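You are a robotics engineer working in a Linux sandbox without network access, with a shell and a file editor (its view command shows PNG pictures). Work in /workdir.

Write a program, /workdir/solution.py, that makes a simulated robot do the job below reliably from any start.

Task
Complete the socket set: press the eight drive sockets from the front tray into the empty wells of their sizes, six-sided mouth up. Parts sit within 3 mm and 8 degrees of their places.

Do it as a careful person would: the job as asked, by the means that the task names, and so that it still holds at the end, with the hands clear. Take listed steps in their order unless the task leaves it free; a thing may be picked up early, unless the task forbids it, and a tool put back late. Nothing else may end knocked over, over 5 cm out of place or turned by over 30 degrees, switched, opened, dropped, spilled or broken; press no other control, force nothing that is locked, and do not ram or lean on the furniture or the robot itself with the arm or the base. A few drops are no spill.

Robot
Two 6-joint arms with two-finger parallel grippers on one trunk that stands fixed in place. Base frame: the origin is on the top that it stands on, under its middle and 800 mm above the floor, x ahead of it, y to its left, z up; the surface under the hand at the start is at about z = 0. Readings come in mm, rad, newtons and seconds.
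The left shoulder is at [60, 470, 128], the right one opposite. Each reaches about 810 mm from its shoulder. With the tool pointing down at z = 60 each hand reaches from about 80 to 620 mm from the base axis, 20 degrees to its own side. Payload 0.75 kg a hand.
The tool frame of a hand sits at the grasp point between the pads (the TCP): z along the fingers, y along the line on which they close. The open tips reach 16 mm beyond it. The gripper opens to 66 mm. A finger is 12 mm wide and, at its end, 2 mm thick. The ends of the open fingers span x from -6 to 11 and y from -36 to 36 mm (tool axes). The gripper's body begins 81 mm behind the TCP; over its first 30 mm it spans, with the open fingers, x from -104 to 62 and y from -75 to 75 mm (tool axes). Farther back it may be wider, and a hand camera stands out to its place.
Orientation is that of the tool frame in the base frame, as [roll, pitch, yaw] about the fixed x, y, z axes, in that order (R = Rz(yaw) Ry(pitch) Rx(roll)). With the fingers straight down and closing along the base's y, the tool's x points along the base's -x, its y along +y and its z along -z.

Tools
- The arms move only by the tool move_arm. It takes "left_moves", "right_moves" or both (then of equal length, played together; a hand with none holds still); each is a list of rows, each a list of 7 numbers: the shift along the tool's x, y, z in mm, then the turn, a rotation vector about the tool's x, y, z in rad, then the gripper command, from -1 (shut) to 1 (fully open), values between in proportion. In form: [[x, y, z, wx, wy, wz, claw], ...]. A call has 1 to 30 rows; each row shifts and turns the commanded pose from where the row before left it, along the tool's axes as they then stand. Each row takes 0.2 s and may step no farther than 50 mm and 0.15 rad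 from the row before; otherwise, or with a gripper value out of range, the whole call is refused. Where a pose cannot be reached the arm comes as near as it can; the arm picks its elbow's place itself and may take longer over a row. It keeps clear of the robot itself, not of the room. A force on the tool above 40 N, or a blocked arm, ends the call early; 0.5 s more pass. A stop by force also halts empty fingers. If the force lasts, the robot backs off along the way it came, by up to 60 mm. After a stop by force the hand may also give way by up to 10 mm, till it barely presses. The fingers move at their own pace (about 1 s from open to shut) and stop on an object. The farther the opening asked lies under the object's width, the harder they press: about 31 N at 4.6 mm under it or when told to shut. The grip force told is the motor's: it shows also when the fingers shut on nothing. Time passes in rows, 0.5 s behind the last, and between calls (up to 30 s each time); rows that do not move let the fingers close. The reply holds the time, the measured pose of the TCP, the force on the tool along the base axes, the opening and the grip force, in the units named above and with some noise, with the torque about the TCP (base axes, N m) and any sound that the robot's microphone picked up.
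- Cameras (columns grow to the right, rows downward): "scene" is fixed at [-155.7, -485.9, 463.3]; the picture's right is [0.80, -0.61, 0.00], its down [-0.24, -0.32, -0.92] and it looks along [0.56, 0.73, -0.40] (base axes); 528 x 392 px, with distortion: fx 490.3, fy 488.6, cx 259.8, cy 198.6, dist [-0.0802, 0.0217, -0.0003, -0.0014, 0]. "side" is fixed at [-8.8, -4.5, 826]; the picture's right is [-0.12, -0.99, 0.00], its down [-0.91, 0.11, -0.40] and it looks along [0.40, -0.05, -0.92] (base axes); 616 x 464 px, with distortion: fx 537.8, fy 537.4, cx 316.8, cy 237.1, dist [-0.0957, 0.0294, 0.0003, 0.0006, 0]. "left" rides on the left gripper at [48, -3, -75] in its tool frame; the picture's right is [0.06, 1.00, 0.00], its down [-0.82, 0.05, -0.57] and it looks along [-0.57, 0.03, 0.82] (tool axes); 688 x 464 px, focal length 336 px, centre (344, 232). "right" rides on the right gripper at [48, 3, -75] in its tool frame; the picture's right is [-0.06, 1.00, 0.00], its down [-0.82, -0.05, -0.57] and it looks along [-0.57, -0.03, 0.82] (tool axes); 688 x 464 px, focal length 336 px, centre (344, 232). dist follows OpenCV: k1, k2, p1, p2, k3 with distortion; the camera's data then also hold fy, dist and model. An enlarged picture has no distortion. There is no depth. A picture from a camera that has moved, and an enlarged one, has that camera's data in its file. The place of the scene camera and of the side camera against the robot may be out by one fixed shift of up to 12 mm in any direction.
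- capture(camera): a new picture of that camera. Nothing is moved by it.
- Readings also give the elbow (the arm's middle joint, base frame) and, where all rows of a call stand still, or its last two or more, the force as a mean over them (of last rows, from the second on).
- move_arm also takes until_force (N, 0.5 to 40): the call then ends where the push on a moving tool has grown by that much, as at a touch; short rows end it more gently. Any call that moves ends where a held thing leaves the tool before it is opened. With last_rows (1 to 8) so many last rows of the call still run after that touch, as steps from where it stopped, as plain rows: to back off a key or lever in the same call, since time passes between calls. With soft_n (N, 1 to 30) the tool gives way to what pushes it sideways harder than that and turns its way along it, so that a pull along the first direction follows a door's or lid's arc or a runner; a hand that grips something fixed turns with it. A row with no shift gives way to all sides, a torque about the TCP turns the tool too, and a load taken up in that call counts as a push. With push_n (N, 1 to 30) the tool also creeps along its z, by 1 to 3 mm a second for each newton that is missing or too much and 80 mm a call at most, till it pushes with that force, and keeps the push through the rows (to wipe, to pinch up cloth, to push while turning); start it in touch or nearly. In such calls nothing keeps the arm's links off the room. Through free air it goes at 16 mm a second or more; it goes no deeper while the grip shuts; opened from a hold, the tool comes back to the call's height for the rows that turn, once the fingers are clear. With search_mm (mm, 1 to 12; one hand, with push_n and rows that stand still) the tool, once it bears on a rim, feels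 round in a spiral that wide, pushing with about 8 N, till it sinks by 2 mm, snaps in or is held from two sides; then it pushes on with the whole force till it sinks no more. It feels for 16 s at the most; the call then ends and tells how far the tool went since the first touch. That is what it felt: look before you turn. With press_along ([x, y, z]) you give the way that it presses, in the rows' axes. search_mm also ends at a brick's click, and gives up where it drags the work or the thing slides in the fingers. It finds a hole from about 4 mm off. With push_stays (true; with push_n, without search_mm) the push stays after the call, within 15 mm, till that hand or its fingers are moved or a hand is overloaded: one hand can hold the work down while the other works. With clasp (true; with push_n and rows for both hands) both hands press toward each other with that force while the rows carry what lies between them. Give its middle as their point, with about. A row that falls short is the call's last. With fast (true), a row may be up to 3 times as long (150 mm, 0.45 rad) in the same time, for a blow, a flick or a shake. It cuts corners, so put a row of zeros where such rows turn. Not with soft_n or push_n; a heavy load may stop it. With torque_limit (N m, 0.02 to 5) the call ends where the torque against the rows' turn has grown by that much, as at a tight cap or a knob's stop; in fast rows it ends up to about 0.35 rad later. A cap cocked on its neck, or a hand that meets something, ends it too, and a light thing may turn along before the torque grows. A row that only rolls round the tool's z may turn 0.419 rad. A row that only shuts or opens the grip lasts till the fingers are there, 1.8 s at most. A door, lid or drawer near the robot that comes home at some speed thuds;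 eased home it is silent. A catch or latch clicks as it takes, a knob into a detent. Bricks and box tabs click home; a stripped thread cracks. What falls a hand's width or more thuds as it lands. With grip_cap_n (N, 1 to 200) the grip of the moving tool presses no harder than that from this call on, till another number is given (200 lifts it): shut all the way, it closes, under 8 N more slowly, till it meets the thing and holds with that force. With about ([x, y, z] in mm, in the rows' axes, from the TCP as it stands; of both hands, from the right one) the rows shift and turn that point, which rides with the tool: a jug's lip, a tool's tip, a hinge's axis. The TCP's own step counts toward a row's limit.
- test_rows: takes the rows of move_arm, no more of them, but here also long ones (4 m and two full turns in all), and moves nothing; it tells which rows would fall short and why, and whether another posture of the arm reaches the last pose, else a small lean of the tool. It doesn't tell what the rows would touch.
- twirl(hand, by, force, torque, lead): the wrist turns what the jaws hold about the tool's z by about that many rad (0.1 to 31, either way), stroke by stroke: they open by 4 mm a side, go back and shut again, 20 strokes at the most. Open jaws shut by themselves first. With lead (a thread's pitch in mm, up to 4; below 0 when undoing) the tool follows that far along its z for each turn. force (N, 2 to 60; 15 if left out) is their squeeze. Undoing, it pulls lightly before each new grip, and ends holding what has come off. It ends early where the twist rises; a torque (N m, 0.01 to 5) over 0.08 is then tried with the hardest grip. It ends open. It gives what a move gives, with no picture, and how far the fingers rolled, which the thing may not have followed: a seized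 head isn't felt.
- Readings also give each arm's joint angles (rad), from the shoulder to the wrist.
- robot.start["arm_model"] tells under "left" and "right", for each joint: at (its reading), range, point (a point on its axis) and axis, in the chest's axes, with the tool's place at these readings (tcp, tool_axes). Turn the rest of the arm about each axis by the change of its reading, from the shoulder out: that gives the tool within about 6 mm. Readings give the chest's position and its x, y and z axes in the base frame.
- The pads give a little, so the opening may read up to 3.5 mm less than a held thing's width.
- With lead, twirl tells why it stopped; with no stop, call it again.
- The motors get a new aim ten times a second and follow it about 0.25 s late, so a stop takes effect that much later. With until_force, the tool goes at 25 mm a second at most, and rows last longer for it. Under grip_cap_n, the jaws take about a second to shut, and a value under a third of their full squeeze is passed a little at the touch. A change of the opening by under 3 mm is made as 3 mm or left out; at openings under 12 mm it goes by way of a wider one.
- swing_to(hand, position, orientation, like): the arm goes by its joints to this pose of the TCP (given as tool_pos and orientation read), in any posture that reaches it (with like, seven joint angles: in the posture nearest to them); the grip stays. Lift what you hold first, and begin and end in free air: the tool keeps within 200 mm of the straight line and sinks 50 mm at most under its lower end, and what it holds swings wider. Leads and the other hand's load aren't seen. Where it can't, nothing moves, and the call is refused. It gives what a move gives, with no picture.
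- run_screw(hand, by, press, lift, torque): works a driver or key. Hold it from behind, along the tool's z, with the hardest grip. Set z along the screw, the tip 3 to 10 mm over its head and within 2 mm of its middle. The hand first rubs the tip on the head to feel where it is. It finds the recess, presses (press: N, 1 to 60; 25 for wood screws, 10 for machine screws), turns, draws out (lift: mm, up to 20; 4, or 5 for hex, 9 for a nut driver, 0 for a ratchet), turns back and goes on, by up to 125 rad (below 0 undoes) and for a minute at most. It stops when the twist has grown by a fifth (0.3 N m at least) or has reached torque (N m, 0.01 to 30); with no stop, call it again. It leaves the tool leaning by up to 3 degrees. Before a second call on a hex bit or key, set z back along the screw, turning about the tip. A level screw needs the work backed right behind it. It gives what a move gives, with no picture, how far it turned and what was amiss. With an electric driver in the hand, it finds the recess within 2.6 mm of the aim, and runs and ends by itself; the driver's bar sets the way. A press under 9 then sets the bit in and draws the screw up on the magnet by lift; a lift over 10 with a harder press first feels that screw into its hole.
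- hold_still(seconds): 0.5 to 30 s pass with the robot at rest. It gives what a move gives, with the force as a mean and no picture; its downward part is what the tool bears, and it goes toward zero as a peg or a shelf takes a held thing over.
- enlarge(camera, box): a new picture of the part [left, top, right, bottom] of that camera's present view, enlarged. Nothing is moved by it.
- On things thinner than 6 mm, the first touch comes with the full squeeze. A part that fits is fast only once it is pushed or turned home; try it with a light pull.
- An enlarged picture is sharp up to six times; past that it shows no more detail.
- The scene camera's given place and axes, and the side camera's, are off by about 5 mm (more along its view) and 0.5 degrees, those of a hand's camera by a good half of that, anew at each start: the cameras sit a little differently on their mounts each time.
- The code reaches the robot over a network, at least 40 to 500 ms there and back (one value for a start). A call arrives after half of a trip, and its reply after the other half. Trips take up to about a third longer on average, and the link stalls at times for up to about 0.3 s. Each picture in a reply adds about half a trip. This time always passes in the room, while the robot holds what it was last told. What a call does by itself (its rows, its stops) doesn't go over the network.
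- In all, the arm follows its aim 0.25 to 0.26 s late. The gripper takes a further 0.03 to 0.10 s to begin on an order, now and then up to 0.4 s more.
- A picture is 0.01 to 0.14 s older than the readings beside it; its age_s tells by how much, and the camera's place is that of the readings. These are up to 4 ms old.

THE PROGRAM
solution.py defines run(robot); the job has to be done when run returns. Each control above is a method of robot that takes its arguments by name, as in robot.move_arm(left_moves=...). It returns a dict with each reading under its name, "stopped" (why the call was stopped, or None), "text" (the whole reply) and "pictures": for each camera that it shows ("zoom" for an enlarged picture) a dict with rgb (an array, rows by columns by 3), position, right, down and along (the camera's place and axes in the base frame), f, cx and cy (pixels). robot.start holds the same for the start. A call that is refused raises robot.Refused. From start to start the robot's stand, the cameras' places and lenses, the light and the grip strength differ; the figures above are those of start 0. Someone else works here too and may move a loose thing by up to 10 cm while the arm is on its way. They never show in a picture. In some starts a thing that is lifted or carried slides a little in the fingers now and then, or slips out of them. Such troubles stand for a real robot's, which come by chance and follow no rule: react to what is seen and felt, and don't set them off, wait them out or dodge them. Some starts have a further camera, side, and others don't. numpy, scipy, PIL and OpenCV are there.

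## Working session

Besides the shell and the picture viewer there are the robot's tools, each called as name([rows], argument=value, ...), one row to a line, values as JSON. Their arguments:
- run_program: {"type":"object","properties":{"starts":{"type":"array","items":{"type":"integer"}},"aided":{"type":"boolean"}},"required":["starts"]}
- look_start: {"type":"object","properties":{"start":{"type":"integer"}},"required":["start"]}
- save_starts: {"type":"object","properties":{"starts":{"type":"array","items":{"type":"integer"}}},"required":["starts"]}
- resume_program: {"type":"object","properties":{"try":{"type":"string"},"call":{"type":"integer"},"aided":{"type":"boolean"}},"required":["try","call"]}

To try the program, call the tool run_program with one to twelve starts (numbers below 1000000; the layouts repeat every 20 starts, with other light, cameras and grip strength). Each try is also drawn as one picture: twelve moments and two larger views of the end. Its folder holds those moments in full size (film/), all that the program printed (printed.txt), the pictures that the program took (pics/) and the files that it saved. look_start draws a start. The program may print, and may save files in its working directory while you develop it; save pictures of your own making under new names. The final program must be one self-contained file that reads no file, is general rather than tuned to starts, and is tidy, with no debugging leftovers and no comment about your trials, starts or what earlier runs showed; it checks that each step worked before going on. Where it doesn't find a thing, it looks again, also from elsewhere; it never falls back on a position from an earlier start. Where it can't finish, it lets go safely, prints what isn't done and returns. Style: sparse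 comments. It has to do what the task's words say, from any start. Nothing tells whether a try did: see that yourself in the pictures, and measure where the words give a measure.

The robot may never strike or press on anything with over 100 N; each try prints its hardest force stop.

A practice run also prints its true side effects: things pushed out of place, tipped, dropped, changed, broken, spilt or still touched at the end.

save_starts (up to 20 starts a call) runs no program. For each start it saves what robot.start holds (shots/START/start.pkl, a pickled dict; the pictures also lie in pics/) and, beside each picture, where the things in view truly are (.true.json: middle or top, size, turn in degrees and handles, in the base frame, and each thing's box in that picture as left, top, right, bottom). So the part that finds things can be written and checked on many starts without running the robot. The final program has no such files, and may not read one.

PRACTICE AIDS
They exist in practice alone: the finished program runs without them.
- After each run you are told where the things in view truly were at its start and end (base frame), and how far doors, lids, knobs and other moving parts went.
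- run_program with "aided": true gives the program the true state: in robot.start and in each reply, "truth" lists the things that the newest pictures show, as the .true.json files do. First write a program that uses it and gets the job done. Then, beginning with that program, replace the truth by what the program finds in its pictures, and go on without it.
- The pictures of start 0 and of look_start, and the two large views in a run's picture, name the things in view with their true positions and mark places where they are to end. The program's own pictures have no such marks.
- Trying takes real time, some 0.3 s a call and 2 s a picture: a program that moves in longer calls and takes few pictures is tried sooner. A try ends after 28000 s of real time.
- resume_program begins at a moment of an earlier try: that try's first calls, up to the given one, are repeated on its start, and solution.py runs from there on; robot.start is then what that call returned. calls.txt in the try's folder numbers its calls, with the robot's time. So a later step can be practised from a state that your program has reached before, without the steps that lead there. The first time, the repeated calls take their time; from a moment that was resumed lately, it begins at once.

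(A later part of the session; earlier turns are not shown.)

```bash
cd /workdir && ls && wc -l src/*.py && cat dev/final.sh dev/mk.sh && cat src/g_job.py
```

```text
__pycache__
dev
pics
runs
shots
solution.py
src
start0
v
  125 src/a_head.py
  235 src/b_vision.py
  242 src/c_arm.py
  183 src/d_map.py
  166 src/e_case.py
  165 src/f_hold.py
  590 src/g_job.py
 1706 total
cat src/*.py | grep -v '^ *\(TRACE\|KEEP\)(' | python -c "
import sys
sys.stdout.write(sys.stdin.read().rstrip() + '\n')" > ${1:-solution.py}
cat src/*.py dev/hook.py "$@" > solution.py
# ---------------------------------------------------------------- the job

COUNT = 8
CLEAR = 90.0        # level at which the TCP passes over everything, also with a socket in the fingers
SLANT = 0.82        # lean of the hand at a lying socket: a little over half of the quarter turn that stands it up
TILT = 0.09         # a socket that leans a little slips off the edge of a well's mouth into it

# A grasp from above: the fingertips are led to goal, opened by gap more than width, and must get below level.
Grasp = namedtuple('Grasp', 'merit goal R width gap level')


class Job:
    def __init__(self, robot):
        self.robot = robot
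        self.arms = [Arm(robot, 'left'), Arm(robot, 'right')]
        self.map = Map(self.arms)
        self.case, self.hold = None, None
        self.wells, self.sockets = [], []
        self.missing, self.surveys, self.looks = COUNT, 0, 0
        self.mapped, self.sized, self.stale = False, False, False

    def rise(self, arm):
        p, R = arm.pose()
        return at_level(p, max(p[2], CLEAR)), R

    def open_up(self, arm):
        """The fingers open wide only above the sockets."""
        if arm.pose()[0][2] < CLEAR - 10:
            arm.travel(self.rise(arm))
        arm.grip = 1.0

    def park(self, arm):
        arm.travel(self.rise(arm), (np.array([290.0, 340.0 * arm.sign, 220.0]), attitude()))
        arm.parked = True

    def engage(self, arm):
        """Only one arm is over the case at a time."""
        for other in self.arms:
            if other is not arm and not other.parked:
                self.park(other)
        arm.parked = False

    # ------------------------------------------------------------ looking

    def survey(self):
        """Maps the case and the sockets in it, from other places each time."""
        self.map, shift = Map(self.arms), np.array([-15, -10, 10]) * (0, 1, -1)[self.surveys % 3]
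        self.surveys += 1
        spots = [(260, 50, 170), (240, 110, 150), (230, 210, 150), (320, 210, 150), (410, 210, 150), (480, 170, 140),
                 (420, 70, 130), (330, 50, 140)]
        for arm in self.arms:
            self.engage(arm)
            self.open_up(arm)
            arm.views = []
            for k, (x, y, z) in enumerate(spots):
                arm.travel((np.array([x, y * arm.sign, z]) + shift, attitude()))
                arm.views.append(arm.picture())
                self.map.explore(arm.views[-1], doubt=(14, 8, 6)[k] if k < 3 else 4)
            arm.true_lens = camera_on_fingers(arm.views, arm.lens, arm.lens_axes)
            TRACE('lens', arm.true_lens, arm.lens)
        self.map.complete(self.map.views)
        if sum(len({view.arm for view, _ in mark.seen}) == 2 for mark in self.map.marks) < 4:
            raise Trouble('the pictures of the two hands do not fit together')
        self.case = Case(self.map.marks)
        for mark in self.case.seated:
            mark.level, mark.spread = TOP, 0.05
        self.map.adjust(4)
        TRACE('case', len(self.case.seated), self.case.ahead, self.case.sides, self.case.back)

    def look_into(self, arm, gap):
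        """Measures the well in a gap, from further sides while the pictures leave doubt."""
        views = []
        for swing, ahead in ((0.7, 15), (-0.7, 15), (-0.25, 25), (0.25, 5)):
            arm.travel(arm.stance(gap[0], np.array([ahead, 0, 70.0]), swing))
            views.append(arm.picture(gap[0], 2.0))
            self.map.track(views[-1])
            if len(views) > 1:
                well = Well(views, gap, self.case.seated)
                TRACE('well', well.at(0).round(2), 'scores %.2f %.2f' % (well.mouth_score, well.floor_score), 'd %.1f depth %.1f gap %.1f' % (2 * well.radius, well.depth, gap[1]))
                if well.score > 0.47 or max(well.mouth_score, well.floor_score) < 0.33:
                    break
        return well

    def find_wells(self):
        gaps, wells = self.case.gaps(), []
        for arm in self.arms[::-1]:
            self.engage(arm)
            mine = [g for g in gaps if min(self.arms, key=lambda a: norm(g[0] - a.chain.points[1])) is arm]
            wells += [self.look_into(arm, gap) for gap in sorted(mine, key=lambda g: -abs(self.case.bearing(g[0])))]
        self.wells = sorted((w for w in wells if w.score > 0.33), key=lambda w: -w.score)[:self.missing]
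        if len(self.wells) < self.missing:
            raise Trouble('only %d empty wells were found' % len(self.wells))
        graded = np.polyfit([w.radius for w in self.wells], [w.depth for w in self.wells], int(self.missing > 2))
        for well in self.wells:
            well.takes = np.array([well.radius + 0.5, np.polyval(graded, well.radius)])
        self.mapped, self.sized = True, False
        self.assign()
        self.stale = not self.sized

    def overhead(self, arms, stops):
        """Pictures from straight above the tray, tied to the map."""
        back = (12, 0, 24)[self.looks % 3]
        self.looks += 1
        for arm in sorted(arms, key=lambda a: a.parked):
            self.engage(arm)
            self.open_up(arm)
            for y in stops:
                for ease in range(0, 100, 5):
                    R = attitude(0, -0.25, -0.006 * ease * arm.sign)
                    p = self.case.tray(-back, (y + ease) * arm.sign, 225) - R @ arm.lens
                    if arm.reaches(p, R):
                        break
                arm.travel((p, R))
                TRACE('   overhead', arm.side, y, ease, arm.q)
                view = arm.picture()
                self.map.track(view)
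                yield view

    def scan_tray(self):
        """Finds anew the sockets that stand loose."""
        for mark in self.map.marks:
            mark.present &= self.case.inset(mark.p) < 12
        views = []
        for view in self.overhead(self.arms, (150, 85, 20)):
            self.map.explore(view, doubt=2, within=lambda p: self.case.room(p) > 0)
            views.append(view)
        if sum(mark.shows_in(view) for mark in self.case.seated for view in views) < 6:
            self.mapped = False
            raise Trouble('the case is not where it was')
        self.map.complete(views)
        self.assign()
        self.stale = False

    def assign(self):
        """A socket goes by its width and its length: its rim ends level with the others."""
        case, wells = self.case, [w for w in self.wells if not w.filled]
        self.sockets = [Socket((m.outer - 0.2, m.p[2] - FLOOR), m.p, mark=m) for m in self.map.marks
                        if m.present and len(m.seen) >= 2 and case.room(m.p) > 3 and 22 < m.p[2] - FLOOR < 33]
        cost = np.array([[(w.takes - s.size) ** 2 @ [4, 1.5] for w in wells] for s in self.sockets])
        cost = cost.reshape(len(self.sockets), len(wells))
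        for i, j in zip(*linear_sum_assignment(np.minimum(cost, 30))):
            if cost[i, j] < (3 if self.sized else 15):
                self.sockets[i].well = wells[j]
            TRACE('socket', self.sockets[i].top, '%.1f %.1f' % (2 * self.sockets[i].radius, self.sockets[i].length), len(self.sockets[i].mark.seen), wells[j].at(0), 'cost %.1f' % cost[i, j])
        placed = [s for s in self.sockets if s.well]
        if not self.sized and len(placed) == len(wells):
            self.sized = True
            for socket in placed:
                socket.well.takes = socket.size

    def search(self, arms, sizes, middle=False):
        """Looks for a lying socket of one of the sizes: all over the tray, or more closely in its middle."""
        stops, span, zoom = ((-10, 25, 60), 36, 3.3) if middle else ((150, 85, 20), TRAY[1], 2.0)
        views = [view.arm.picture(self.case.tray() if middle else at_level(view.C, FLOOR), zoom).posed(view.C, view.R)
                 for view in self.overhead(arms, stops)]
        places = np.array([self.case.tray(x, y) for x, y in grid(np.arange(-TRAY[0], TRAY[0], 2), np.arange(-span, span, 2))])
        KEEP(views, 'views%d' % len(self.robot.log))
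        score, socket = max((find_lying(views, places[self.case.room(places) > size[0] - 3], size) for size in sizes),
                            key=lambda found: found[0])
        if score < 0.3:
            raise Trouble('no lying socket was found in the tray')
        return socket

    def posts(self):
        return [(m.p, m.outer) for m in self.case.seated] + [(w.at(TOP), w.takes[0]) for w in self.wells if w.filled]

    def changes(self):
        """Takes the survey's pictures anew. Returns the places that a fallen socket may have, and how much each has changed."""
        case = self.case
        places = case.tray(70) + grid(np.arange(-180, 201, 4.0), np.arange(-292, 293, 4.0), np.arange(0, 49, 4.0))
        buried = (np.abs(case.local(places - case.tray(70))) < [155, 250]).all(1) & (places[:, 2] < DECK)
        places = places[~buried & (case.room(places) < -2) & (distances(places, self.posts()) > 4)]
        filled = [w for w in self.wells if w.filled]
        total, count = 0, 0.7
        for arm in sorted(self.arms, key=lambda a: a.parked):
            self.engage(arm)
            self.open_up(arm)
            usual = np.percentile([view.gray for view in arm.views], 75, axis=0)
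            free = (usual > 0.35 * np.percentile(usual, 75)).astype(float)      # not hidden by the fingers
            for old in arm.views:
                arm.travel(arm.hand_under(old.C, old.R))
                new = arm.picture()
                self.map.track(new)
                telling = np.linalg.norm(places - new.C, axis=1) < 280
                for z in (DECK, TOP):
                    crossing = lifted(new, places, z)
                    for well in filled:
                        telling &= np.linalg.norm(crossing - well.at(z)[:2], axis=1) > well.takes[0] + 4
                change, weight = (telling * np.nan_to_num(new.sample(places, image)) for image in differences(old, new, free))
                total, count = total + change, count + weight
        return places, total / count

    def find_stray(self, sizes):
        """Looks closely where the pictures have changed. Returns a socket that has fallen outside the tray, if any."""
        places, votes = self.changes()
        left, found = votes.copy(), (0.43, None)
        for _ in range(4):
            spot = places[left.argmax()]
            if left.max() < 0.47 or found[0] > 0.58:
                break
            near = np.linalg.norm((places - spot)[:, :2], axis=1) < 30
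            cloud, views = places[near & (votes > 0.7 * left.max())], []
            TRACE('CHANGE', spot, left.max(), len(cloud), 'call', len(self.robot.log))
            left[near] = 0
            arm = min(self.arms, key=lambda a: norm(spot - a.chain.points[1]))
            self.engage(arm)
            for swing in np.array([-1.2, 0, 1.2]) + (0, 0.3, -0.3)[self.looks % 3]:
                arm.travel(arm.stance(at_level(spot, TOP), np.array([-15, 0, 75.0]), swing))
                views.append(arm.picture(cloud.mean(0), 2.0))
                self.map.track(views[-1])
            found = max([found] + [find_tumbled(views, cloud, size) for size in sizes], key=lambda f: f[0])
        return found[1]

    # ------------------------------------------------------------ handling

    def clearance(self, P, socket):
        """How far the points stay from the tray's walls and from the other sockets that stand in it."""
        others = [(s.top, s.radius) for s in self.sockets if s is not socket and s.mark.present]
        return min(self.case.room(P).min(), distances(P, others).min())

    def plan(self, *places):
        """The arm that reaches all the places with the least lean, and that lean."""
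        for lean in np.arange(0, 1.0, 0.03):
            for arm in sorted(self.arms, key=lambda a: norm(places[-1] - a.chain.points[1])):
                attitudes = [attitude(arm.heading(p), lean) for p in places]
                if all(arm.chain.stretch(p - R @ [2, 0, 5], R) < STRETCH for p, R in zip(places, attitudes)):
                    return arm, lean
        return None, np.inf

    def pick(self, arm, socket, lean):
        self.engage(arm)
        mark, depth = socket.mark, 0.38 * socket.length
        axis = attitude(0, lean).T @ -UP
        top = np.array([3.0, 0, TIP - depth / 2]) - axis * depth / 2
        liked, options = (0, 0.8, -0.8, 1.6)[socket.well.tries % 4], []
        for swing, gap in grid(np.arange(-4, 5) * 0.4, (14.0, 8.0)):
            R = attitude(arm.heading(socket.top) + swing, lean)
            room = self.clearance(socket.top + (finger_points(2 * socket.radius + gap) - top) @ R.T, socket)
            if swing == 0 or arm.reaches(socket.top - R @ top, R):
                options.append((min(room, 6) - 1.5 * abs(swing - liked) + 0.4 * gap, R, gap))
        _, R, gap = max(options, key=lambda option: option[0])
        TRACE('   grasp', np.degrees(angle_of(-R[:, 0]) - arm.heading(socket.top)).round(), gap, _)
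        arm.grip = 2 * (2 * socket.radius + gap) / OPEN - 1
        arm.travel(self.rise(arm), arm.above(top, socket.top, R, 36))
        if mark not in self.map.track(arm.picture()):
            raise Trouble('%s is not where it was' % socket)
        socket.top = mark.p
        arm.slide(top, socket.top + 17 * UP, 9)
        if not (arm.slide(top, socket.top + 6 * UP, 5.5, feel=4) and arm.slide(top, socket.top, 3, feel=4)):
            raise Trouble('the fingers did not get down beside %s' % socket)
        arm.fingers(0)
        mark.present = False
        hold = Hold(arm, socket, top, axis)
        if abs(arm.width - 2 * socket.radius) > 3.5 or not (hold.calibrate() or hold.measure()):
            arm.fingers(2 * socket.radius + gap)
            raise Trouble('%s was not grasped well' % socket)
        self.hold = hold

    def let_go(self):
        arm = self.hold.arm
        arm.fingers(max(2 * self.hold.socket.radius, arm.width) + 6)
        arm.play([], rest=2)
        self.hold = None

    def carry(self, goal, R):
        arm = self.hold.arm
        arm.travel(self.rise(arm), arm.above(self.hold.foot, goal, R, 64 - goal[2]))

    def approach(self):
        """Brings the held socket over its well and takes its bearings there. Tells whether it can go on."""
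        hold = self.hold
        arm, well = hold.arm, hold.socket.well
        out, heading = self.case.outward(well.at(0)), arm.heading(well.at(0))
        along = either_way(angle_of(out) + np.pi / 2, heading)
        for _ in range(3):
            axis = hold.axis
            attitudes = [turn(TILT * np.cross(out, UP)) @ hold.upright(yaw) for yaw in (along, heading)] + [hold.upright(heading)]
< truncated lines 300-322 >
....at(0)).round(1), arm.force[2], arm.rub)
            if k == 2 or not -4 < height < 2.5:
                return height
            arm.stir(foot, 1.5 + 0.5 * k, 0.8 + 0.2 * k)

    def insert(self):
        """Tells whether the held socket went into its well. One that stops high stands on the case's outer ledge."""
        hold = self.hold
        arm, well = hold.arm, hold.socket.well
        out = self.case.outward(well.at(0))
        aim, axis = 0.3 * out, None
        for attempt in range(7):
            if (attempt % 3 == 0 or norm(axis - hold.axis) > 0.06) and not self.approach():
                return False
            axis = hold.axis
            height = self.sink(aim)
            seen = hold.measure()
            foot = arm.place_of(hold.foot) - well.at(DECK)
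            TRACE('  TRY', attempt, 'foot', foot.round(1), 'tip z %.1f' % arm.place_of(np.array([3, 0, TIP]))[2], 'tilt %.1f' % np.degrees(hold.tilt()), TRUTH(well.at(0)), 'call', len(self.robot.log))
            if seen and foot[2] < -3.3 and norm(foot[:2]) < 3.5 + 1.5 * (foot[2] < -4.5) and hold.tilt() < 0.22:
                return True
            aim = aim - 0.9 * out if height > 2.5 and aim @ out > -1 else 1.1 * turn([0, 0, 2.4 * (attempt + 1)]) @ out
            arm.slide(hold.foot, at_level(arm.place_of(hold.foot), max(height, 0) + DECK + 8), 5, steer=0.3)
        return False

    def seat(self, arm, well):
        """Presses the socket in a well home with both fingertips on its rim, and checks it."""
        radius, lean = well.takes[0], np.arccos(-arm.pose()[1][2, 2])
        tips = np.array([4 + 5 * min(lean / 0.15, 1), 0, TIP])
        arm.slide(tips, at_level(arm.place_of(tips), TOP + 20), 24, steer=0)
        for force in (8, 20, 32):
            arm.fingers(2 * radius - 5)
            arm.slide(tips, well.at(TOP + 4), 6, feel=5)
            arm.slide(tips, well.at(TOP - 5), 3, feel=force, steer=0.3)
            level = arm.place_of(tips)[2]
            arm.slide(tips, at_level(arm.place_of(tips), TOP + 22), 26, steer=0)
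            view = arm.picture(well.at(TOP), 2.0)
            self.map.track(view)
            rim = trace_rim(view, well.at(TOP), radius + 0.1, reach=2.2)
            TRACE('  SEAT level %.1f' % level, rim and (rim.centre - well.at(TOP), 'mid %.2f %.2f oval %.3f cover %.2f' % (rim.mid, radius, rim.oval, rim.cover)), TRUTH(well.at(0)))
            if rim and level < TOP + 1.5 and norm(rim.centre - well.at(TOP)) < 2 and abs(rim.outer - radius) < 0.7:
                well.filled, self.missing = True, self.missing - 1
                return
        raise Trouble('a socket did not go home in its well')

    def free_spot(self):
        """A place on the tray's floor that is far from the loose sockets and near the middle."""
        case = self.case
        spots = [case.tray(5, y) for y in np.arange(-140, 141, 5.0)]
        others = [s for s in self.sockets if s.mark.present]
        return max(spots, key=lambda p: min([norm((p - s.top)[:2]) - s.radius for s in others] + [35]) - 0.02 * norm(p - spots[28]))

    def put_down(self):
        """Stands the held socket in the tray."""
        hold, spot = self.hold, self.free_spot()
        arm = hold.arm
        self.carry(spot, hold.upright(arm.heading(spot)))
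        hold.measure()
        arm.slide(hold.foot, spot + 12 * UP, 9)
        arm.slide(hold.foot, spot - 6 * UP, 2, feel=2.5)
        self.let_go()
        arm.fingers(arm.width + 8)
        arm.slide(hold.top, arm.place_of(hold.top) + 30 * UP, 30, steer=0)

    def fit(self, socket):
        arm, lean = self.plan(socket.top, socket.well.at(52))
        direct = lean < 0.45
        if not direct:
            arm, lean = self.plan(socket.top, self.free_spot() + 30 * UP)
        TRACE('PICK', socket, arm.side, 'lean %.0f' % np.degrees(lean), socket.top, 'call', len(self.robot.log))
        try:
            self.pick(arm, socket, lean)
        finally:
            socket.well.tries += 1
        if not (direct and self.insert()):
            raise Trouble('%s goes back for a new grasp' % socket)
        self.let_go()
        socket.well.takes = socket.size
        self.seat(arm, socket.well)

    # ------------------------------------------------------------ sockets that have slipped

    def lay_down(self, arm, R):
        """Lowers what the fingers hold onto a free place of the tray, and lets go of it gently."""
        spot = self.free_spot()
        arm.travel(self.rise(arm), (at_level(spot, CLEAR), attitude(arm.heading(spot))), arm.above(TIPS, spot, R, 50))
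        arm.slide(TIPS, spot + 24 * UP, 9, feel=6)
        arm.slide(TIPS, spot, 2.5, feel=2.5)
        for _ in range(2):
            arm.fingers(arm.width + 5)
            arm.play([], rest=4)
        arm.slide(TIPS, arm.place_of(TIPS) + 40 * UP, 20, steer=0)

    def straddle(self, arm, grasps):
        """Lowers the open fingers round a fallen socket. Returns the best grasp for which they got far enough down."""
        for _ in range(5):
            grasp = max(grasps, key=lambda g: g.merit)
            TRACE('TAKE', arm.side, grasp.goal, grasp.R[:, 1], grasp.R[:, 2], '%.1f %.0f merit %.1f' % (grasp.width, grasp.gap, grasp.merit), 'call', len(self.robot.log))
            arm.travel(self.rise(arm))
            arm.grip = 2 * (grasp.width + grasp.gap) / OPEN - 1
            arm.travel(arm.above(TIPS, grasp.goal, grasp.R, 50))
            self.map.track(arm.picture())
            arm.slide(TIPS, grasp.goal + 32 * UP, 9)
            arm.slide(TIPS, grasp.goal, 3, feel=4.5)
            if arm.place_of(TIPS)[2] < grasp.level:
                return grasp
            TRACE('   blocked', arm.place_of(TIPS) - grasp.goal)
            grasps = [g for g in grasps if norm(g.goal - grasp.goal) + 12 * norm(np.cross(g.R[:, 1], grasp.R[:, 1])) > 4]
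            if not grasps:
                break
        raise Trouble('the fingers did not get down beside a fallen socket')

    def take(self, arm, socket, grasps):
        """Grips a fallen socket from above and lays it lengthwise in the tray."""
        if not grasps:
            raise Trouble('%s lies out of reach' % socket)
        self.engage(arm)
        grasp = self.straddle(arm, grasps)
        arm.fingers(0)
        TRACE('   gripped', arm.width, arm.place_of(TIPS) - grasp.goal)
        if not 2 * socket.radius - 4 < arm.width < max(grasp.width, socket.length) + 4:
            arm.fingers(grasp.width + grasp.gap)
            raise Trouble('%s was not grasped' % socket)
        yaw = angle_of(-grasp.R[:, 0]) + angle_of(self.case.left) - angle_of(socket.normal)
        self.lay_down(arm, attitude(either_way(yaw, arm.heading(self.free_spot()))))

    def fetch(self, socket):
        """Brings a socket that has fallen outside back to the tray."""
        arm, lean = self.plan(socket.top + 10 * UP, self.free_spot())
        if not arm:
            raise Trouble('%s lies out of reach' % socket)
        posts, grasps = self.posts(), []
        for swing, shift, gap in grid(np.arange(-16, 17) * 0.1, (0, 0.15, 0.3, -0.15), (14, 8)):
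            R = attitude(arm.heading(socket.top), lean) @ turn([0, 0, swing])
            endwise, sidewise = abs(R[:, 1] @ socket.normal), norm(np.cross(R[:, 1], socket.normal))
            width = socket.length * endwise + 2 * socket.radius * sidewise
            goal = socket.middle + shift * socket.length * socket.normal + (5 - 4 * socket.normal[2]) * R[:, 2]
            room = distances(goal + (finger_points(width + gap) - TIPS) @ R.T, posts).min()
            merit = 2 * min(room, 2) + 0.2 * gap + 0.6 * min(goal[2], TOP + 3) - 15 * min(endwise, sidewise) - 2 * endwise
            if endwise < 0.3 or sidewise < 0.55 and shift == 0:
                grasps.append(Grasp(merit - 6 * abs(shift) - 0.3 * abs(swing), goal, R, width, gap, goal[2] + 3.5))
        self.take(arm, socket, grasps)

    def centre(self, socket):
        """Brings a socket that lies in the tray to the middle of it. Returns the arm that did it."""
        arm = min(self.arms, key=lambda a: norm(socket.top - a.chain.points[1]))
        heading, grasps = arm.heading(socket.top), []
        for by_ends, pitch, shift, gap in grid((0, 1), (0, -0.25, 0.25), (0, -1, 1), (14, 8)):
            width, extent = (socket.length, 0.5 * socket.radius) if by_ends else (2 * socket.radius, 0.25 * socket.length)
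            yaw = either_way(angle_of(socket.normal) + by_ends * np.pi / 2, heading)
            R = attitude(yaw, pitch)
            goal = at_level(socket.middle + (shift * extent + pitch * (socket.radius - 3)) * level_way(yaw), FLOOR + 2 + 5 * abs(pitch))
            room = self.clearance(goal + (finger_points(width + gap) - TIPS) @ R.T, socket)
            merit = min(room, 4) + 0.2 * gap - by_ends - 2 * abs(pitch) - 0.5 * abs(shift)
            if arm.reaches(goal - R @ TIPS, R):
                grasps.append(Grasp(merit, goal, R, width, gap, socket.top[2] - 1))
        self.take(arm, socket, grasps)
        return arm

    def stand_up(self, socket):
        """Takes a socket that lies lengthwise from the side of its mouth, rolls the hand over and stands it down."""
        arm = self.arms[int(self.case.local(socket.normal)[1] < 0)]
        yaw, pad = angle_of(-socket.normal), np.array([4.0, 0, 10])
        R = attitude(yaw, SLANT)
        self.engage(arm)
        arm.grip = min(2 * (2 * socket.radius + 22) / OPEN - 1, 1)
        post = socket.top + 15 * socket.normal + 15 * UP
        TRACE('STAND', socket, arm.side, socket.top, socket.normal, 'call', len(self.robot.log))
        arm.travel(self.rise(arm), (at_level(post, CLEAR + 20), attitude(yaw)), (at_level(post, CLEAR) - R @ pad, R))
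        arm.settle(pad, post, R)
        p, now = arm.pose()
        hold = Hold(arm, socket, now.T @ (socket.top - p), now.T @ -socket.normal)
        if not hold.locate(8, 3):
            raise Trouble('the mouth of %s was not seen' % socket)
        top = arm.place_of(hold.top)
        arm.settle(pad, top - 0.3 * socket.length * socket.normal + max(9.5 - socket.radius, 0) * UP, R)
        arm.fingers(0)
        TRACE('   gripped', arm.width, 'call', len(self.robot.log))
        if not arm.holds():
            raise Trouble('%s was not grasped' % socket)
        p, now = arm.pose()
        hold.top, hold.axis = (now.T @ (top - p)) * [1, 0, 1], unit((now.T @ -socket.normal) * [1, 0, 1])
        self.hold, spot = hold, self.case.tray(height=top[2] - socket.top[2])
        up, over = at_level(spot, CLEAR + 10), hold.upright(arm.sign * np.pi / 2)
        arm.travel((at_level(p, up[2]), R), (up, R @ turn([0, 0, -arm.sign * np.pi / 2])), (up, over))
        hold.locate(5, 6)
        arm.travel((spot + 15 * UP - over @ hold.foot, over))
        arm.settle(hold.foot, spot, over)
        TRACE('   down', TRUTH(spot), 'call', len(self.robot.log))
        self.let_go()
        arm.fingers(arm.width + 12)
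        arm.travel((self.rise(arm)[0], over), (up + 20 * UP, attitude()), speed=20.0)

    def look_around(self, wells):
        """Looks for the sockets that do not stand in the tray: in their wells first, then all over the case."""
        for well in wells:
            well.tries += 1
            arm = min(self.arms, key=lambda a: norm(well.at(0) - a.chain.points[1]))
            self.engage(arm)
            self.open_up(arm)
            arm.travel(self.rise(arm), arm.stance(well.at(TOP), np.array([4.0, 0, 60])))
            view = arm.picture(well.at(TOP), 2.0)
            self.map.track(view)
            rims = (trace_rim(view, well.at(TOP + h), well.takes[0], reach=2.2) for h in (0, 4, 8, 12))
            if any(rim and rim.cover > 0.6 and rim.both > 0.3 and abs(rim.outer - well.takes[0]) < 0.7 for rim in rims):
                return self.seat(arm, well)
        stray = self.find_stray([w.takes for w in wells])
        for well in wells:
            well.sought = not stray
        if stray:
            self.stale = True
            self.fetch(stray)

    def retrieve(self, wells):
        """Stands up a socket that lies in the tray."""
        self.stale = True
        for well in wells:
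            well.tries, well.sought = well.tries + 1, False
        socket = self.search(self.arms, [w.takes for w in wells])
        for _ in range(2):
            socket = self.search([self.centre(socket)], [socket.size], middle=True)
            if (np.abs(self.case.local(socket.middle - self.case.tray())) < 22).all() and abs(self.case.local(socket.normal)[1]) > 0.95:
                return self.stand_up(socket)

    def empty_hands(self):
        for arm in self.arms:
            if arm.holds() and self.hold and abs(self.hold.axis[0]) < 0.6:
                self.put_down()
            elif arm.holds():
                self.lay_down(arm, attitude(arm.heading(self.case.tray())))
        self.hold = None

    # ------------------------------------------------------------ the whole

    def attempt(self, step, *details):
        """Tells whether a step went through."""
        try:
            step(*details)
            return True
        except (Trouble, self.robot.Refused, np.linalg.LinAlgError) as trouble:
            print(trouble)
            TRACE('TROUBLE', trouble, 'call', len(self.robot.log))
            self.stale = True
            KEEP(self, 'trouble%d' % len(self.robot.log))
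            return False

    def next_step(self, wells):
        self.empty_hands()
        standing = [s for s in self.sockets if s.well in wells]
        lost = [w for w in wells if not w.sought and all(s.well is not w for s in standing)]
        if not self.mapped:
            self.survey()
            self.find_wells()
            KEEP(self, 'wells%d' % len(self.robot.log))
        elif self.stale:
            self.scan_tray()
        elif lost:
            KEEP(self, 'around%d' % len(self.robot.log))
            self.look_around(lost)
        elif standing:
            plans = {s: self.plan(s.top, s.well.at(52)) for s in standing}
            KEEP(self, 'pick%d' % len(self.robot.log))
            self.fit(min(standing, key=lambda s: (s.well.tries, plans[s][1] > 0.45, plans[s][0].parked)))
        else:
            KEEP(self, 'retrieve%d' % len(self.robot.log))
            self.retrieve(wells)

    def work(self):
        for _ in range(12 * COUNT):
            wells = [w for w in self.wells if not w.filled and w.tries < 10]
            if not (wells if self.mapped else self.surveys < 5):
                break
            self.attempt(self.next_step, wells)

    def finish(self):
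        if not self.attempt(self.empty_hands):
            self.attempt(self.empty_hands)
        for arm in sorted(self.arms, key=lambda a: a.parked):
            self.attempt(self.park, arm)
        if self.missing:
            print('not done: %d of the %d sockets are not seated' % (self.missing, COUNT))
        else:
            print('all %d sockets are seated' % COUNT)


def run(robot):
    job = Job(robot)
    try:
        job.work()
    finally:
        job.finish()
```

```bash
cd /workdir && sed -n 296,326p src/g_job.py; cat src/a_head.py src/e_case.py
```

```text
        arm.slide(foot, well.at(DECK + 6) + aim, 3.5, feel=3)
        for k in range(3):
            arm.slide(foot, well.at(DECK - 5.5) + aim, 1.5, feel=2 + 0.5 * k, steer=0.4)
            height = arm.place_of(foot)[2] - DECK
            TRACE('    at', (arm.place_of(foot) - well.at(0)).round(1), arm.force[2], arm.rub)
            if k == 2 or not -4 < height < 2.5:
                return height
            arm.stir(foot, 1.5 + 0.5 * k, 0.8 + 0.2 * k)

    def insert(self):
        """Tells whether the held socket went into its well. One that stops high stands on the case's outer ledge."""
        hold = self.hold
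        arm, well = hold.arm, hold.socket.well
        out = self.case.outward(well.at(0))
        aim, axis = 0.3 * out, None
        for attempt in range(7):
            if (attempt % 3 == 0 or norm(axis - hold.axis) > 0.06) and not self.approach():
                return False
            axis = hold.axis
            height = self.sink(aim)
            seen = hold.measure()
            foot = arm.place_of(hold.foot) - well.at(DECK)
            TRACE('  TRY', attempt, 'foot', foot.round(1), 'tip z %.1f' % arm.place_of(np.array([3, 0, TIP]))[2], 'tilt %.1f' % np.degrees(hold.tilt()), TRUTH(well.at(0)), 'call', len(self.robot.log))
            if seen and foot[2] < -3.3 and norm(foot[:2]) < 3.5 + 1.5 * (foot[2] < -4.5) and hold.tilt() < 0.22:
                return True
            aim = aim - 0.9 * out if height > 2.5 and aim @ out > -1 else 1.1 * turn([0, 0, 2.4 * (attempt + 1)]) @ out
            arm.slide(hold.foot, at_level(arm.place_of(hold.foot), max(height, 0) + DECK + 8), 5, steer=0.3)
        return False

    def seat(self, arm, well):
        """Presses the socket in a well home with both fingertips on its rim, and checks it."""
"""Completes a socket set: each loose socket of the tray is pressed into the empty well of its size.

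The bright rims of the sockets serve as landmarks. One adjustment over all hand-camera pictures gives
their places and each arm's errors; wells, grasps and the held socket are measured against that map.
Lengths are in mm, angles in rad.
"""
import copy
from collections import namedtuple
from types import SimpleNamespace

import cv2
import numpy as np
from scipy import sparse
from scipy.linalg import cho_factor, cho_solve
from scipy.ndimage import gaussian_filter1d, map_coordinates
from scipy.optimize import linear_sum_assignment
from scipy.spatial.transform import Rotation

TOP = 38.0                      # the map's datum: level of the seated sockets' rims
DECK = TOP - 11.0               # level of the wells' mouths
FLOOR = TOP - 30.4              # level of the tray's floor
TRAY = np.array([47.0, 187.0])  # half sizes of that floor
TIP = 16.0                      # fingertips beyond the TCP
TIPS = np.array([4.0, 0, TIP])  # the point between them, in the tool frame
OPEN = 66.0
UP = np.array([0.0, 0.0, 1.0])


class Trouble(Exception):
    pass


# ---------------------------------------------------------------- geometry

def unit(v):
    return v / np.linalg.norm(v, axis=-1, keepdims=True)


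def norm(v):
    return float(np.linalg.norm(v))


def turn(w):
    return cv2.Rodrigues(np.asarray(w, float))[0]


def turn_of(R):
    return Rotation.from_matrix(R).as_rotvec()


def turn_onto(a, b):
    w = np.cross(a, b)
    return turn(w * np.arctan2(norm(w), a @ b) / max(norm(w), 1e-12))


def plane_axes(n):
    a = unit(np.cross(n, [0.0, 1.0, 0.0] if abs(n[1]) < 0.9 else [1.0, 0.0, 0.0]))
    return a, np.cross(n, a)


def at_level(p, z):
    return np.array([p[0], p[1], z], float)


def level_way(angle):
    return np.array([np.cos(angle), np.sin(angle), 0.0])


def angle_of(way):
    return np.arctan2(way[1], way[0])


def either_way(angle, near):
    """That angle or its opposite, whichever lies within a quarter turn of near."""
    return near + (angle - near + np.pi / 2) % np.pi - np.pi / 2


def grid(*steps):
    return np.stack(np.meshgrid(*steps, indexing='ij'), -1).reshape(-1, len(steps))


def attitude(yaw=0.0, pitch=0.0, roll=0.0):
    """Fingers down, the camera looking towards yaw; pitch swings the fingers that way, roll to the left of it."""
    return turn([0, 0, yaw]) @ turn([roll, 0, 0]) @ turn([0, -pitch, 0]) @ np.diag([-1.0, 1.0, -1.0])


class Chain:
    def __init__(self, model, chest):
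        self.keep = [i for i, a in enumerate(model['axis']) if norm(a) > 0.5]
        self.at = np.array(model['at'])[self.keep]
        self.range = np.array(model['range'])[self.keep]
        self.points = np.array(model['point'])[self.keep] + chest
        self.axes = unit(np.array(model['axis'])[self.keep])
        self.tcp = np.array(model['tcp']) + chest
        self.tool = Rotation.from_matrix(np.array(model['tool_axes']).T).as_matrix()
        self.span = norm(self.points[2] - self.points[1]) + norm(self.points[4] - self.points[2])
        self.wrist = self.tool.T @ (self.points[4] - self.tcp)

    def forward(self, q):
        R, t, points, axes = np.eye(3), np.zeros(3), [], []
        for p, a, d in zip(self.points, self.axes, q - self.at):
            points.append(R @ p + t)
            axes.append(R @ a)
            S = turn(a * d)
            R, t = R @ S, t + R @ (p - S @ p)
        return R @ self.tcp + t, R @ self.tool, np.array(points), np.array(axes)

    def inverse(self, p, R, q, hold=0.0):
        """Joint angles for a pose, starting from q; hold weighs q as a measurement of its own."""
        first, q = np.array(q, float), np.array(q, float)
        for _ in range(40):
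            p0, R0, points, axes = self.forward(q)
            J = np.vstack([np.cross(axes, p0 - points).T, 200 * axes.T])
            e = np.r_[p - p0, 200 * turn_of(R @ R0.T)]
            d = np.linalg.solve(J.T @ J + (4 + hold ** 2) * np.eye(6), J.T @ e + hold ** 2 * (first - q))
            q += d * min(1.0, 0.3 / max(np.abs(d).max(), 1e-9))
            if np.abs(d).max() < 1e-6:
                break
        return q

    def stretch(self, p, R):
        """Share of the full reach that a pose takes."""
        return norm(p + R @ self.wrist - self.points[1]) / self.span


# ---------------------------------------------------------------- the case

def best_line(points, direction):
    """The line near that direction through most of the points: (point, direction, members)."""
    best = np.zeros(len(points), bool)
    for i, p in enumerate(points):
        for q in points[:i]:
            if norm(q - p) > 60 and abs(unit(q - p) @ direction) > 0.9:
                d = unit(q - p)
                near = np.abs((points - p) @ [-d[1], d[0]]) < 3.5
                if near.sum() > best.sum():
                    best = near
    if best.sum() < 5:
        return None
    middle = points[best].mean(0)
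    d = np.linalg.svd(points[best] - middle)[2][0]
    return middle, d * np.sign(d @ direction), best


class Case:
    """The seated sockets stand in three rows round the tray: left, back and right."""

    def __init__(self, marks):
        marks = [m for m in marks if len(m.seen) >= 2 and abs(m.p[2] - TOP) < 3]
        P = np.array([m.p[:2] for m in marks]).reshape(-1, 2)
        one = best_line(P, np.array([1.0, 0.0]))
        other = one and best_line(P[np.abs(P[:, 1] - one[0][1]) > 150], one[1])
        if not other:
            raise Trouble('the side rows of the case were not found')
        self.ahead = unit(one[1] + other[1])
        self.left = np.array([-self.ahead[1], self.ahead[0]])
        self.sides = sorted([one[0] @ self.left, other[0] @ self.left])
        local = self.local(P)
        between = (local[:, 1] > self.sides[0] + 20) & (local[:, 1] < self.sides[1] - 20)
        rows = P[between & (local[:, 0] > np.median(local[~between, 0]) + 60)]
        back = best_line(rows, self.left)
        if not back:
            raise Trouble('the back row of the case was not found')
        self.back = back[0] @ self.ahead
        self.seated = sorted((m for m in marks if abs(self.inset(m.p)) < 9), key=lambda m: self.bearing(m.p))

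    def local(self, p):
        return np.asarray(p)[..., :2] @ np.column_stack([self.ahead, self.left])

    def place(self, x, y, z):
        return at_level(x * self.ahead + y * self.left, z)

    def tray(self, x=0.0, y=0.0, height=0.0):
        """A place given from the middle of the tray's floor."""
        return self.place(self.back - 190 + x, np.mean(self.sides) + y, FLOOR + height)

    def room(self, P):
        """How far points lie inside the tray's sloping walls."""
        return (TRAY - np.abs(self.local(P - self.tray()))).min(-1) + 0.12 * (P[..., 2] - FLOOR)

    def inset(self, p):
        """How far a point lies inside the three rows."""
        x, y = self.local(p)
        return min(self.back - x, y - self.sides[0], self.sides[1] - y)

    def outward(self, p):
        """The way across the row that is nearest to a point, out of the case."""
        x, y = self.local(p)
        nearest = np.argmin([self.back - x, y - self.sides[0], self.sides[1] - y])
        return at_level((self.ahead, -self.left, self.left)[nearest], 0)

    def bearing(self, p):
        x, y = self.local(p)
        return np.arctan2(y - np.mean(self.sides), x - self.back + 200)

    def gaps(self):
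        """Places in the rows that are wide enough for a well: (middle, width, the two neighbours)."""
        found = []
        for a, b in zip(self.seated, self.seated[1:]):
            d = b.p - a.p
            width = norm(d) - a.outer - b.outer
            if 13 < width < 45:
                found.append((at_level(a.p + unit(d) * (a.outer + width / 2), DECK), width, (a, b)))
        return found


SPOKES = np.array([[np.cos(a), np.sin(a), 0] for a in np.arange(72) * np.pi / 36])


def lifted(view, P, z):
    """Where the lines of sight to the points pass the level z."""
    return (P + (view.C - P) * ((z - P[..., 2:]) / (view.C[2] - P[..., 2:])))[..., :2]


def distances(P, posts):
    """How far each point stays outside upright sockets, given by the middles and the radii of their rims."""
    least = np.full(len(P), np.inf)
    for top, radius in posts:
        least = np.minimum(least, np.maximum(np.linalg.norm((P - top)[:, :2], axis=1) - radius, P[:, 2] - top[2]))
    return least


def find_circle(views, guess, span, radii, sign, visible, scale=4.0):
    """The best level circle near guess that is brighter outside (sign 1) or inside (-1): score, middle, radius."""
    half = span + radii.max() + 2
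    lo, steps = guess[:2] - half, np.arange(-span, span + 0.1, 0.5)
    middles = grid(steps, steps) + guess[:2]
    ij = np.rint((middles[:, None, None] + radii[:, None, None] * SPOKES[:, :2] - lo) * scale).astype(int)
    i, j = ij[..., 0], ij[..., 1]
    score, count = 0, 20
    for view in views:
        flat = cv2.GaussianBlur(np.log(view.flatten(guess[2], lo, lo + 2 * half, scale) + 8), (0, 0), 1.6)
        gx, gy = (g[i, j] for g in np.gradient(flat, 1 / scale))
        ok = visible(view, np.dstack([*(lo[:, None, None] + np.indices(flat.shape) / scale), np.full(flat.shape, guess[2])]))[i, j]
        edge = sign * (gx * SPOKES[:, 0] + gy * SPOKES[:, 1]) - np.abs(gx * SPOKES[:, 1] - gy * SPOKES[:, 0])
        score, count = score + (ok * np.tanh(np.maximum(edge, 0) / 0.3)).sum(-1), count + ok.sum(-1)
    score = score / count
    i, k = np.unravel_index(score.argmax(), score.shape)
    return score.max(), at_level(middles[i], guess[2]), radii[k]


def refine_circle(views, c, r, sign, visible, spread):
    """Middle and radius to a fraction of a pixel; the level may change by about spread."""
    off, level, pull = np.arange(-1.5, 1.5, 0.05), c[2], (0.3 / spread) ** 2
    for window in (1.0, 0.7, 0.5):
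        A, b = [], []
        for view in views:
            profile = view.sample(c + SPOKES[:, None] * (r + off)[:, None])
            i, height = peaks(sign * gaussian_filter1d(profile, 5, axis=1, order=1) / 0.05, np.abs(off) < window)
            d = c + r * SPOKES - view.C
            ok = (height > 2) & visible(view, view.C + d)
            A.append(np.column_stack([SPOKES[:, :2], -(d * SPOKES).sum(1) / d[:, 2], np.ones(len(d))])[ok])
            b.append((off[0] + 0.05 * i)[ok])
        A, b, x = np.vstack(A), np.concatenate(b), np.zeros(4)
        for _ in range(8):
            w = 1 / (1 + ((b - A @ x) / 0.25) ** 2) ** 2
            x = np.linalg.solve(A.T @ (A * w[:, None]) + np.diag([0.01, 0.01, pull, 0.01]),
                                A.T @ (w * b) + [0, 0, pull * (level - c[2]), 0])
        c, r = c + x[:3], r + x[3]
    return c, r


class Well:
    """An empty well, measured by the edges of its mouth and floor and kept relative to its two neighbours."""

    def __init__(self, views, gap, seated):
        middle, width, self.neighbours = gap
        posts = [m for m in seated if norm(m.p - middle) < 60]

        def in_sight(view, P):
            return np.all([np.linalg.norm(lifted(view, P, z) - m.p[:2], axis=-1) > m.outer + 1.3
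                           for m in posts for z in (DECK + 1, DECK + 6, TOP)], axis=0)

        def through_mouth(view, P):
            return in_sight(view, P) & (np.linalg.norm(lifted(view, P, DECK) - mouth[:2], axis=-1) < wide - 1)

        self.mouth_score, mouth, wide = find_circle(views, middle, 5, np.arange(-4, 2, 0.4) + width / 2, 1, in_sight)
        mouth, wide = refine_circle(views, mouth, wide, 1, in_sight, 0.01)
        self.floor_score, floor, radius = max(
            (find_circle(views, at_level(mouth, z), 1.5, np.arange(wide - 4.8, wide - 1.5, 0.3), -1, through_mouth)
             for z in np.arange(-30, -23, 1.5) + TOP), key=lambda found: found[0])
        floor, self.radius = refine_circle(views, floor, radius, -1, through_mouth, 2.0)
        self.depth = TOP - floor[2] + 0.8
        self.offset = floor - np.mean([m.p for m in self.neighbours], axis=0)
        self.takes, self.filled, self.sought, self.tries = None, False, False, 0
        self.score = min(self.mouth_score + 0.1, self.floor_score) * (norm((floor - mouth)[:2]) < 2)

    def at(self, z):
        return at_level(np.mean([m.p for m in self.neighbours], axis=0) + self.offset, z)
```

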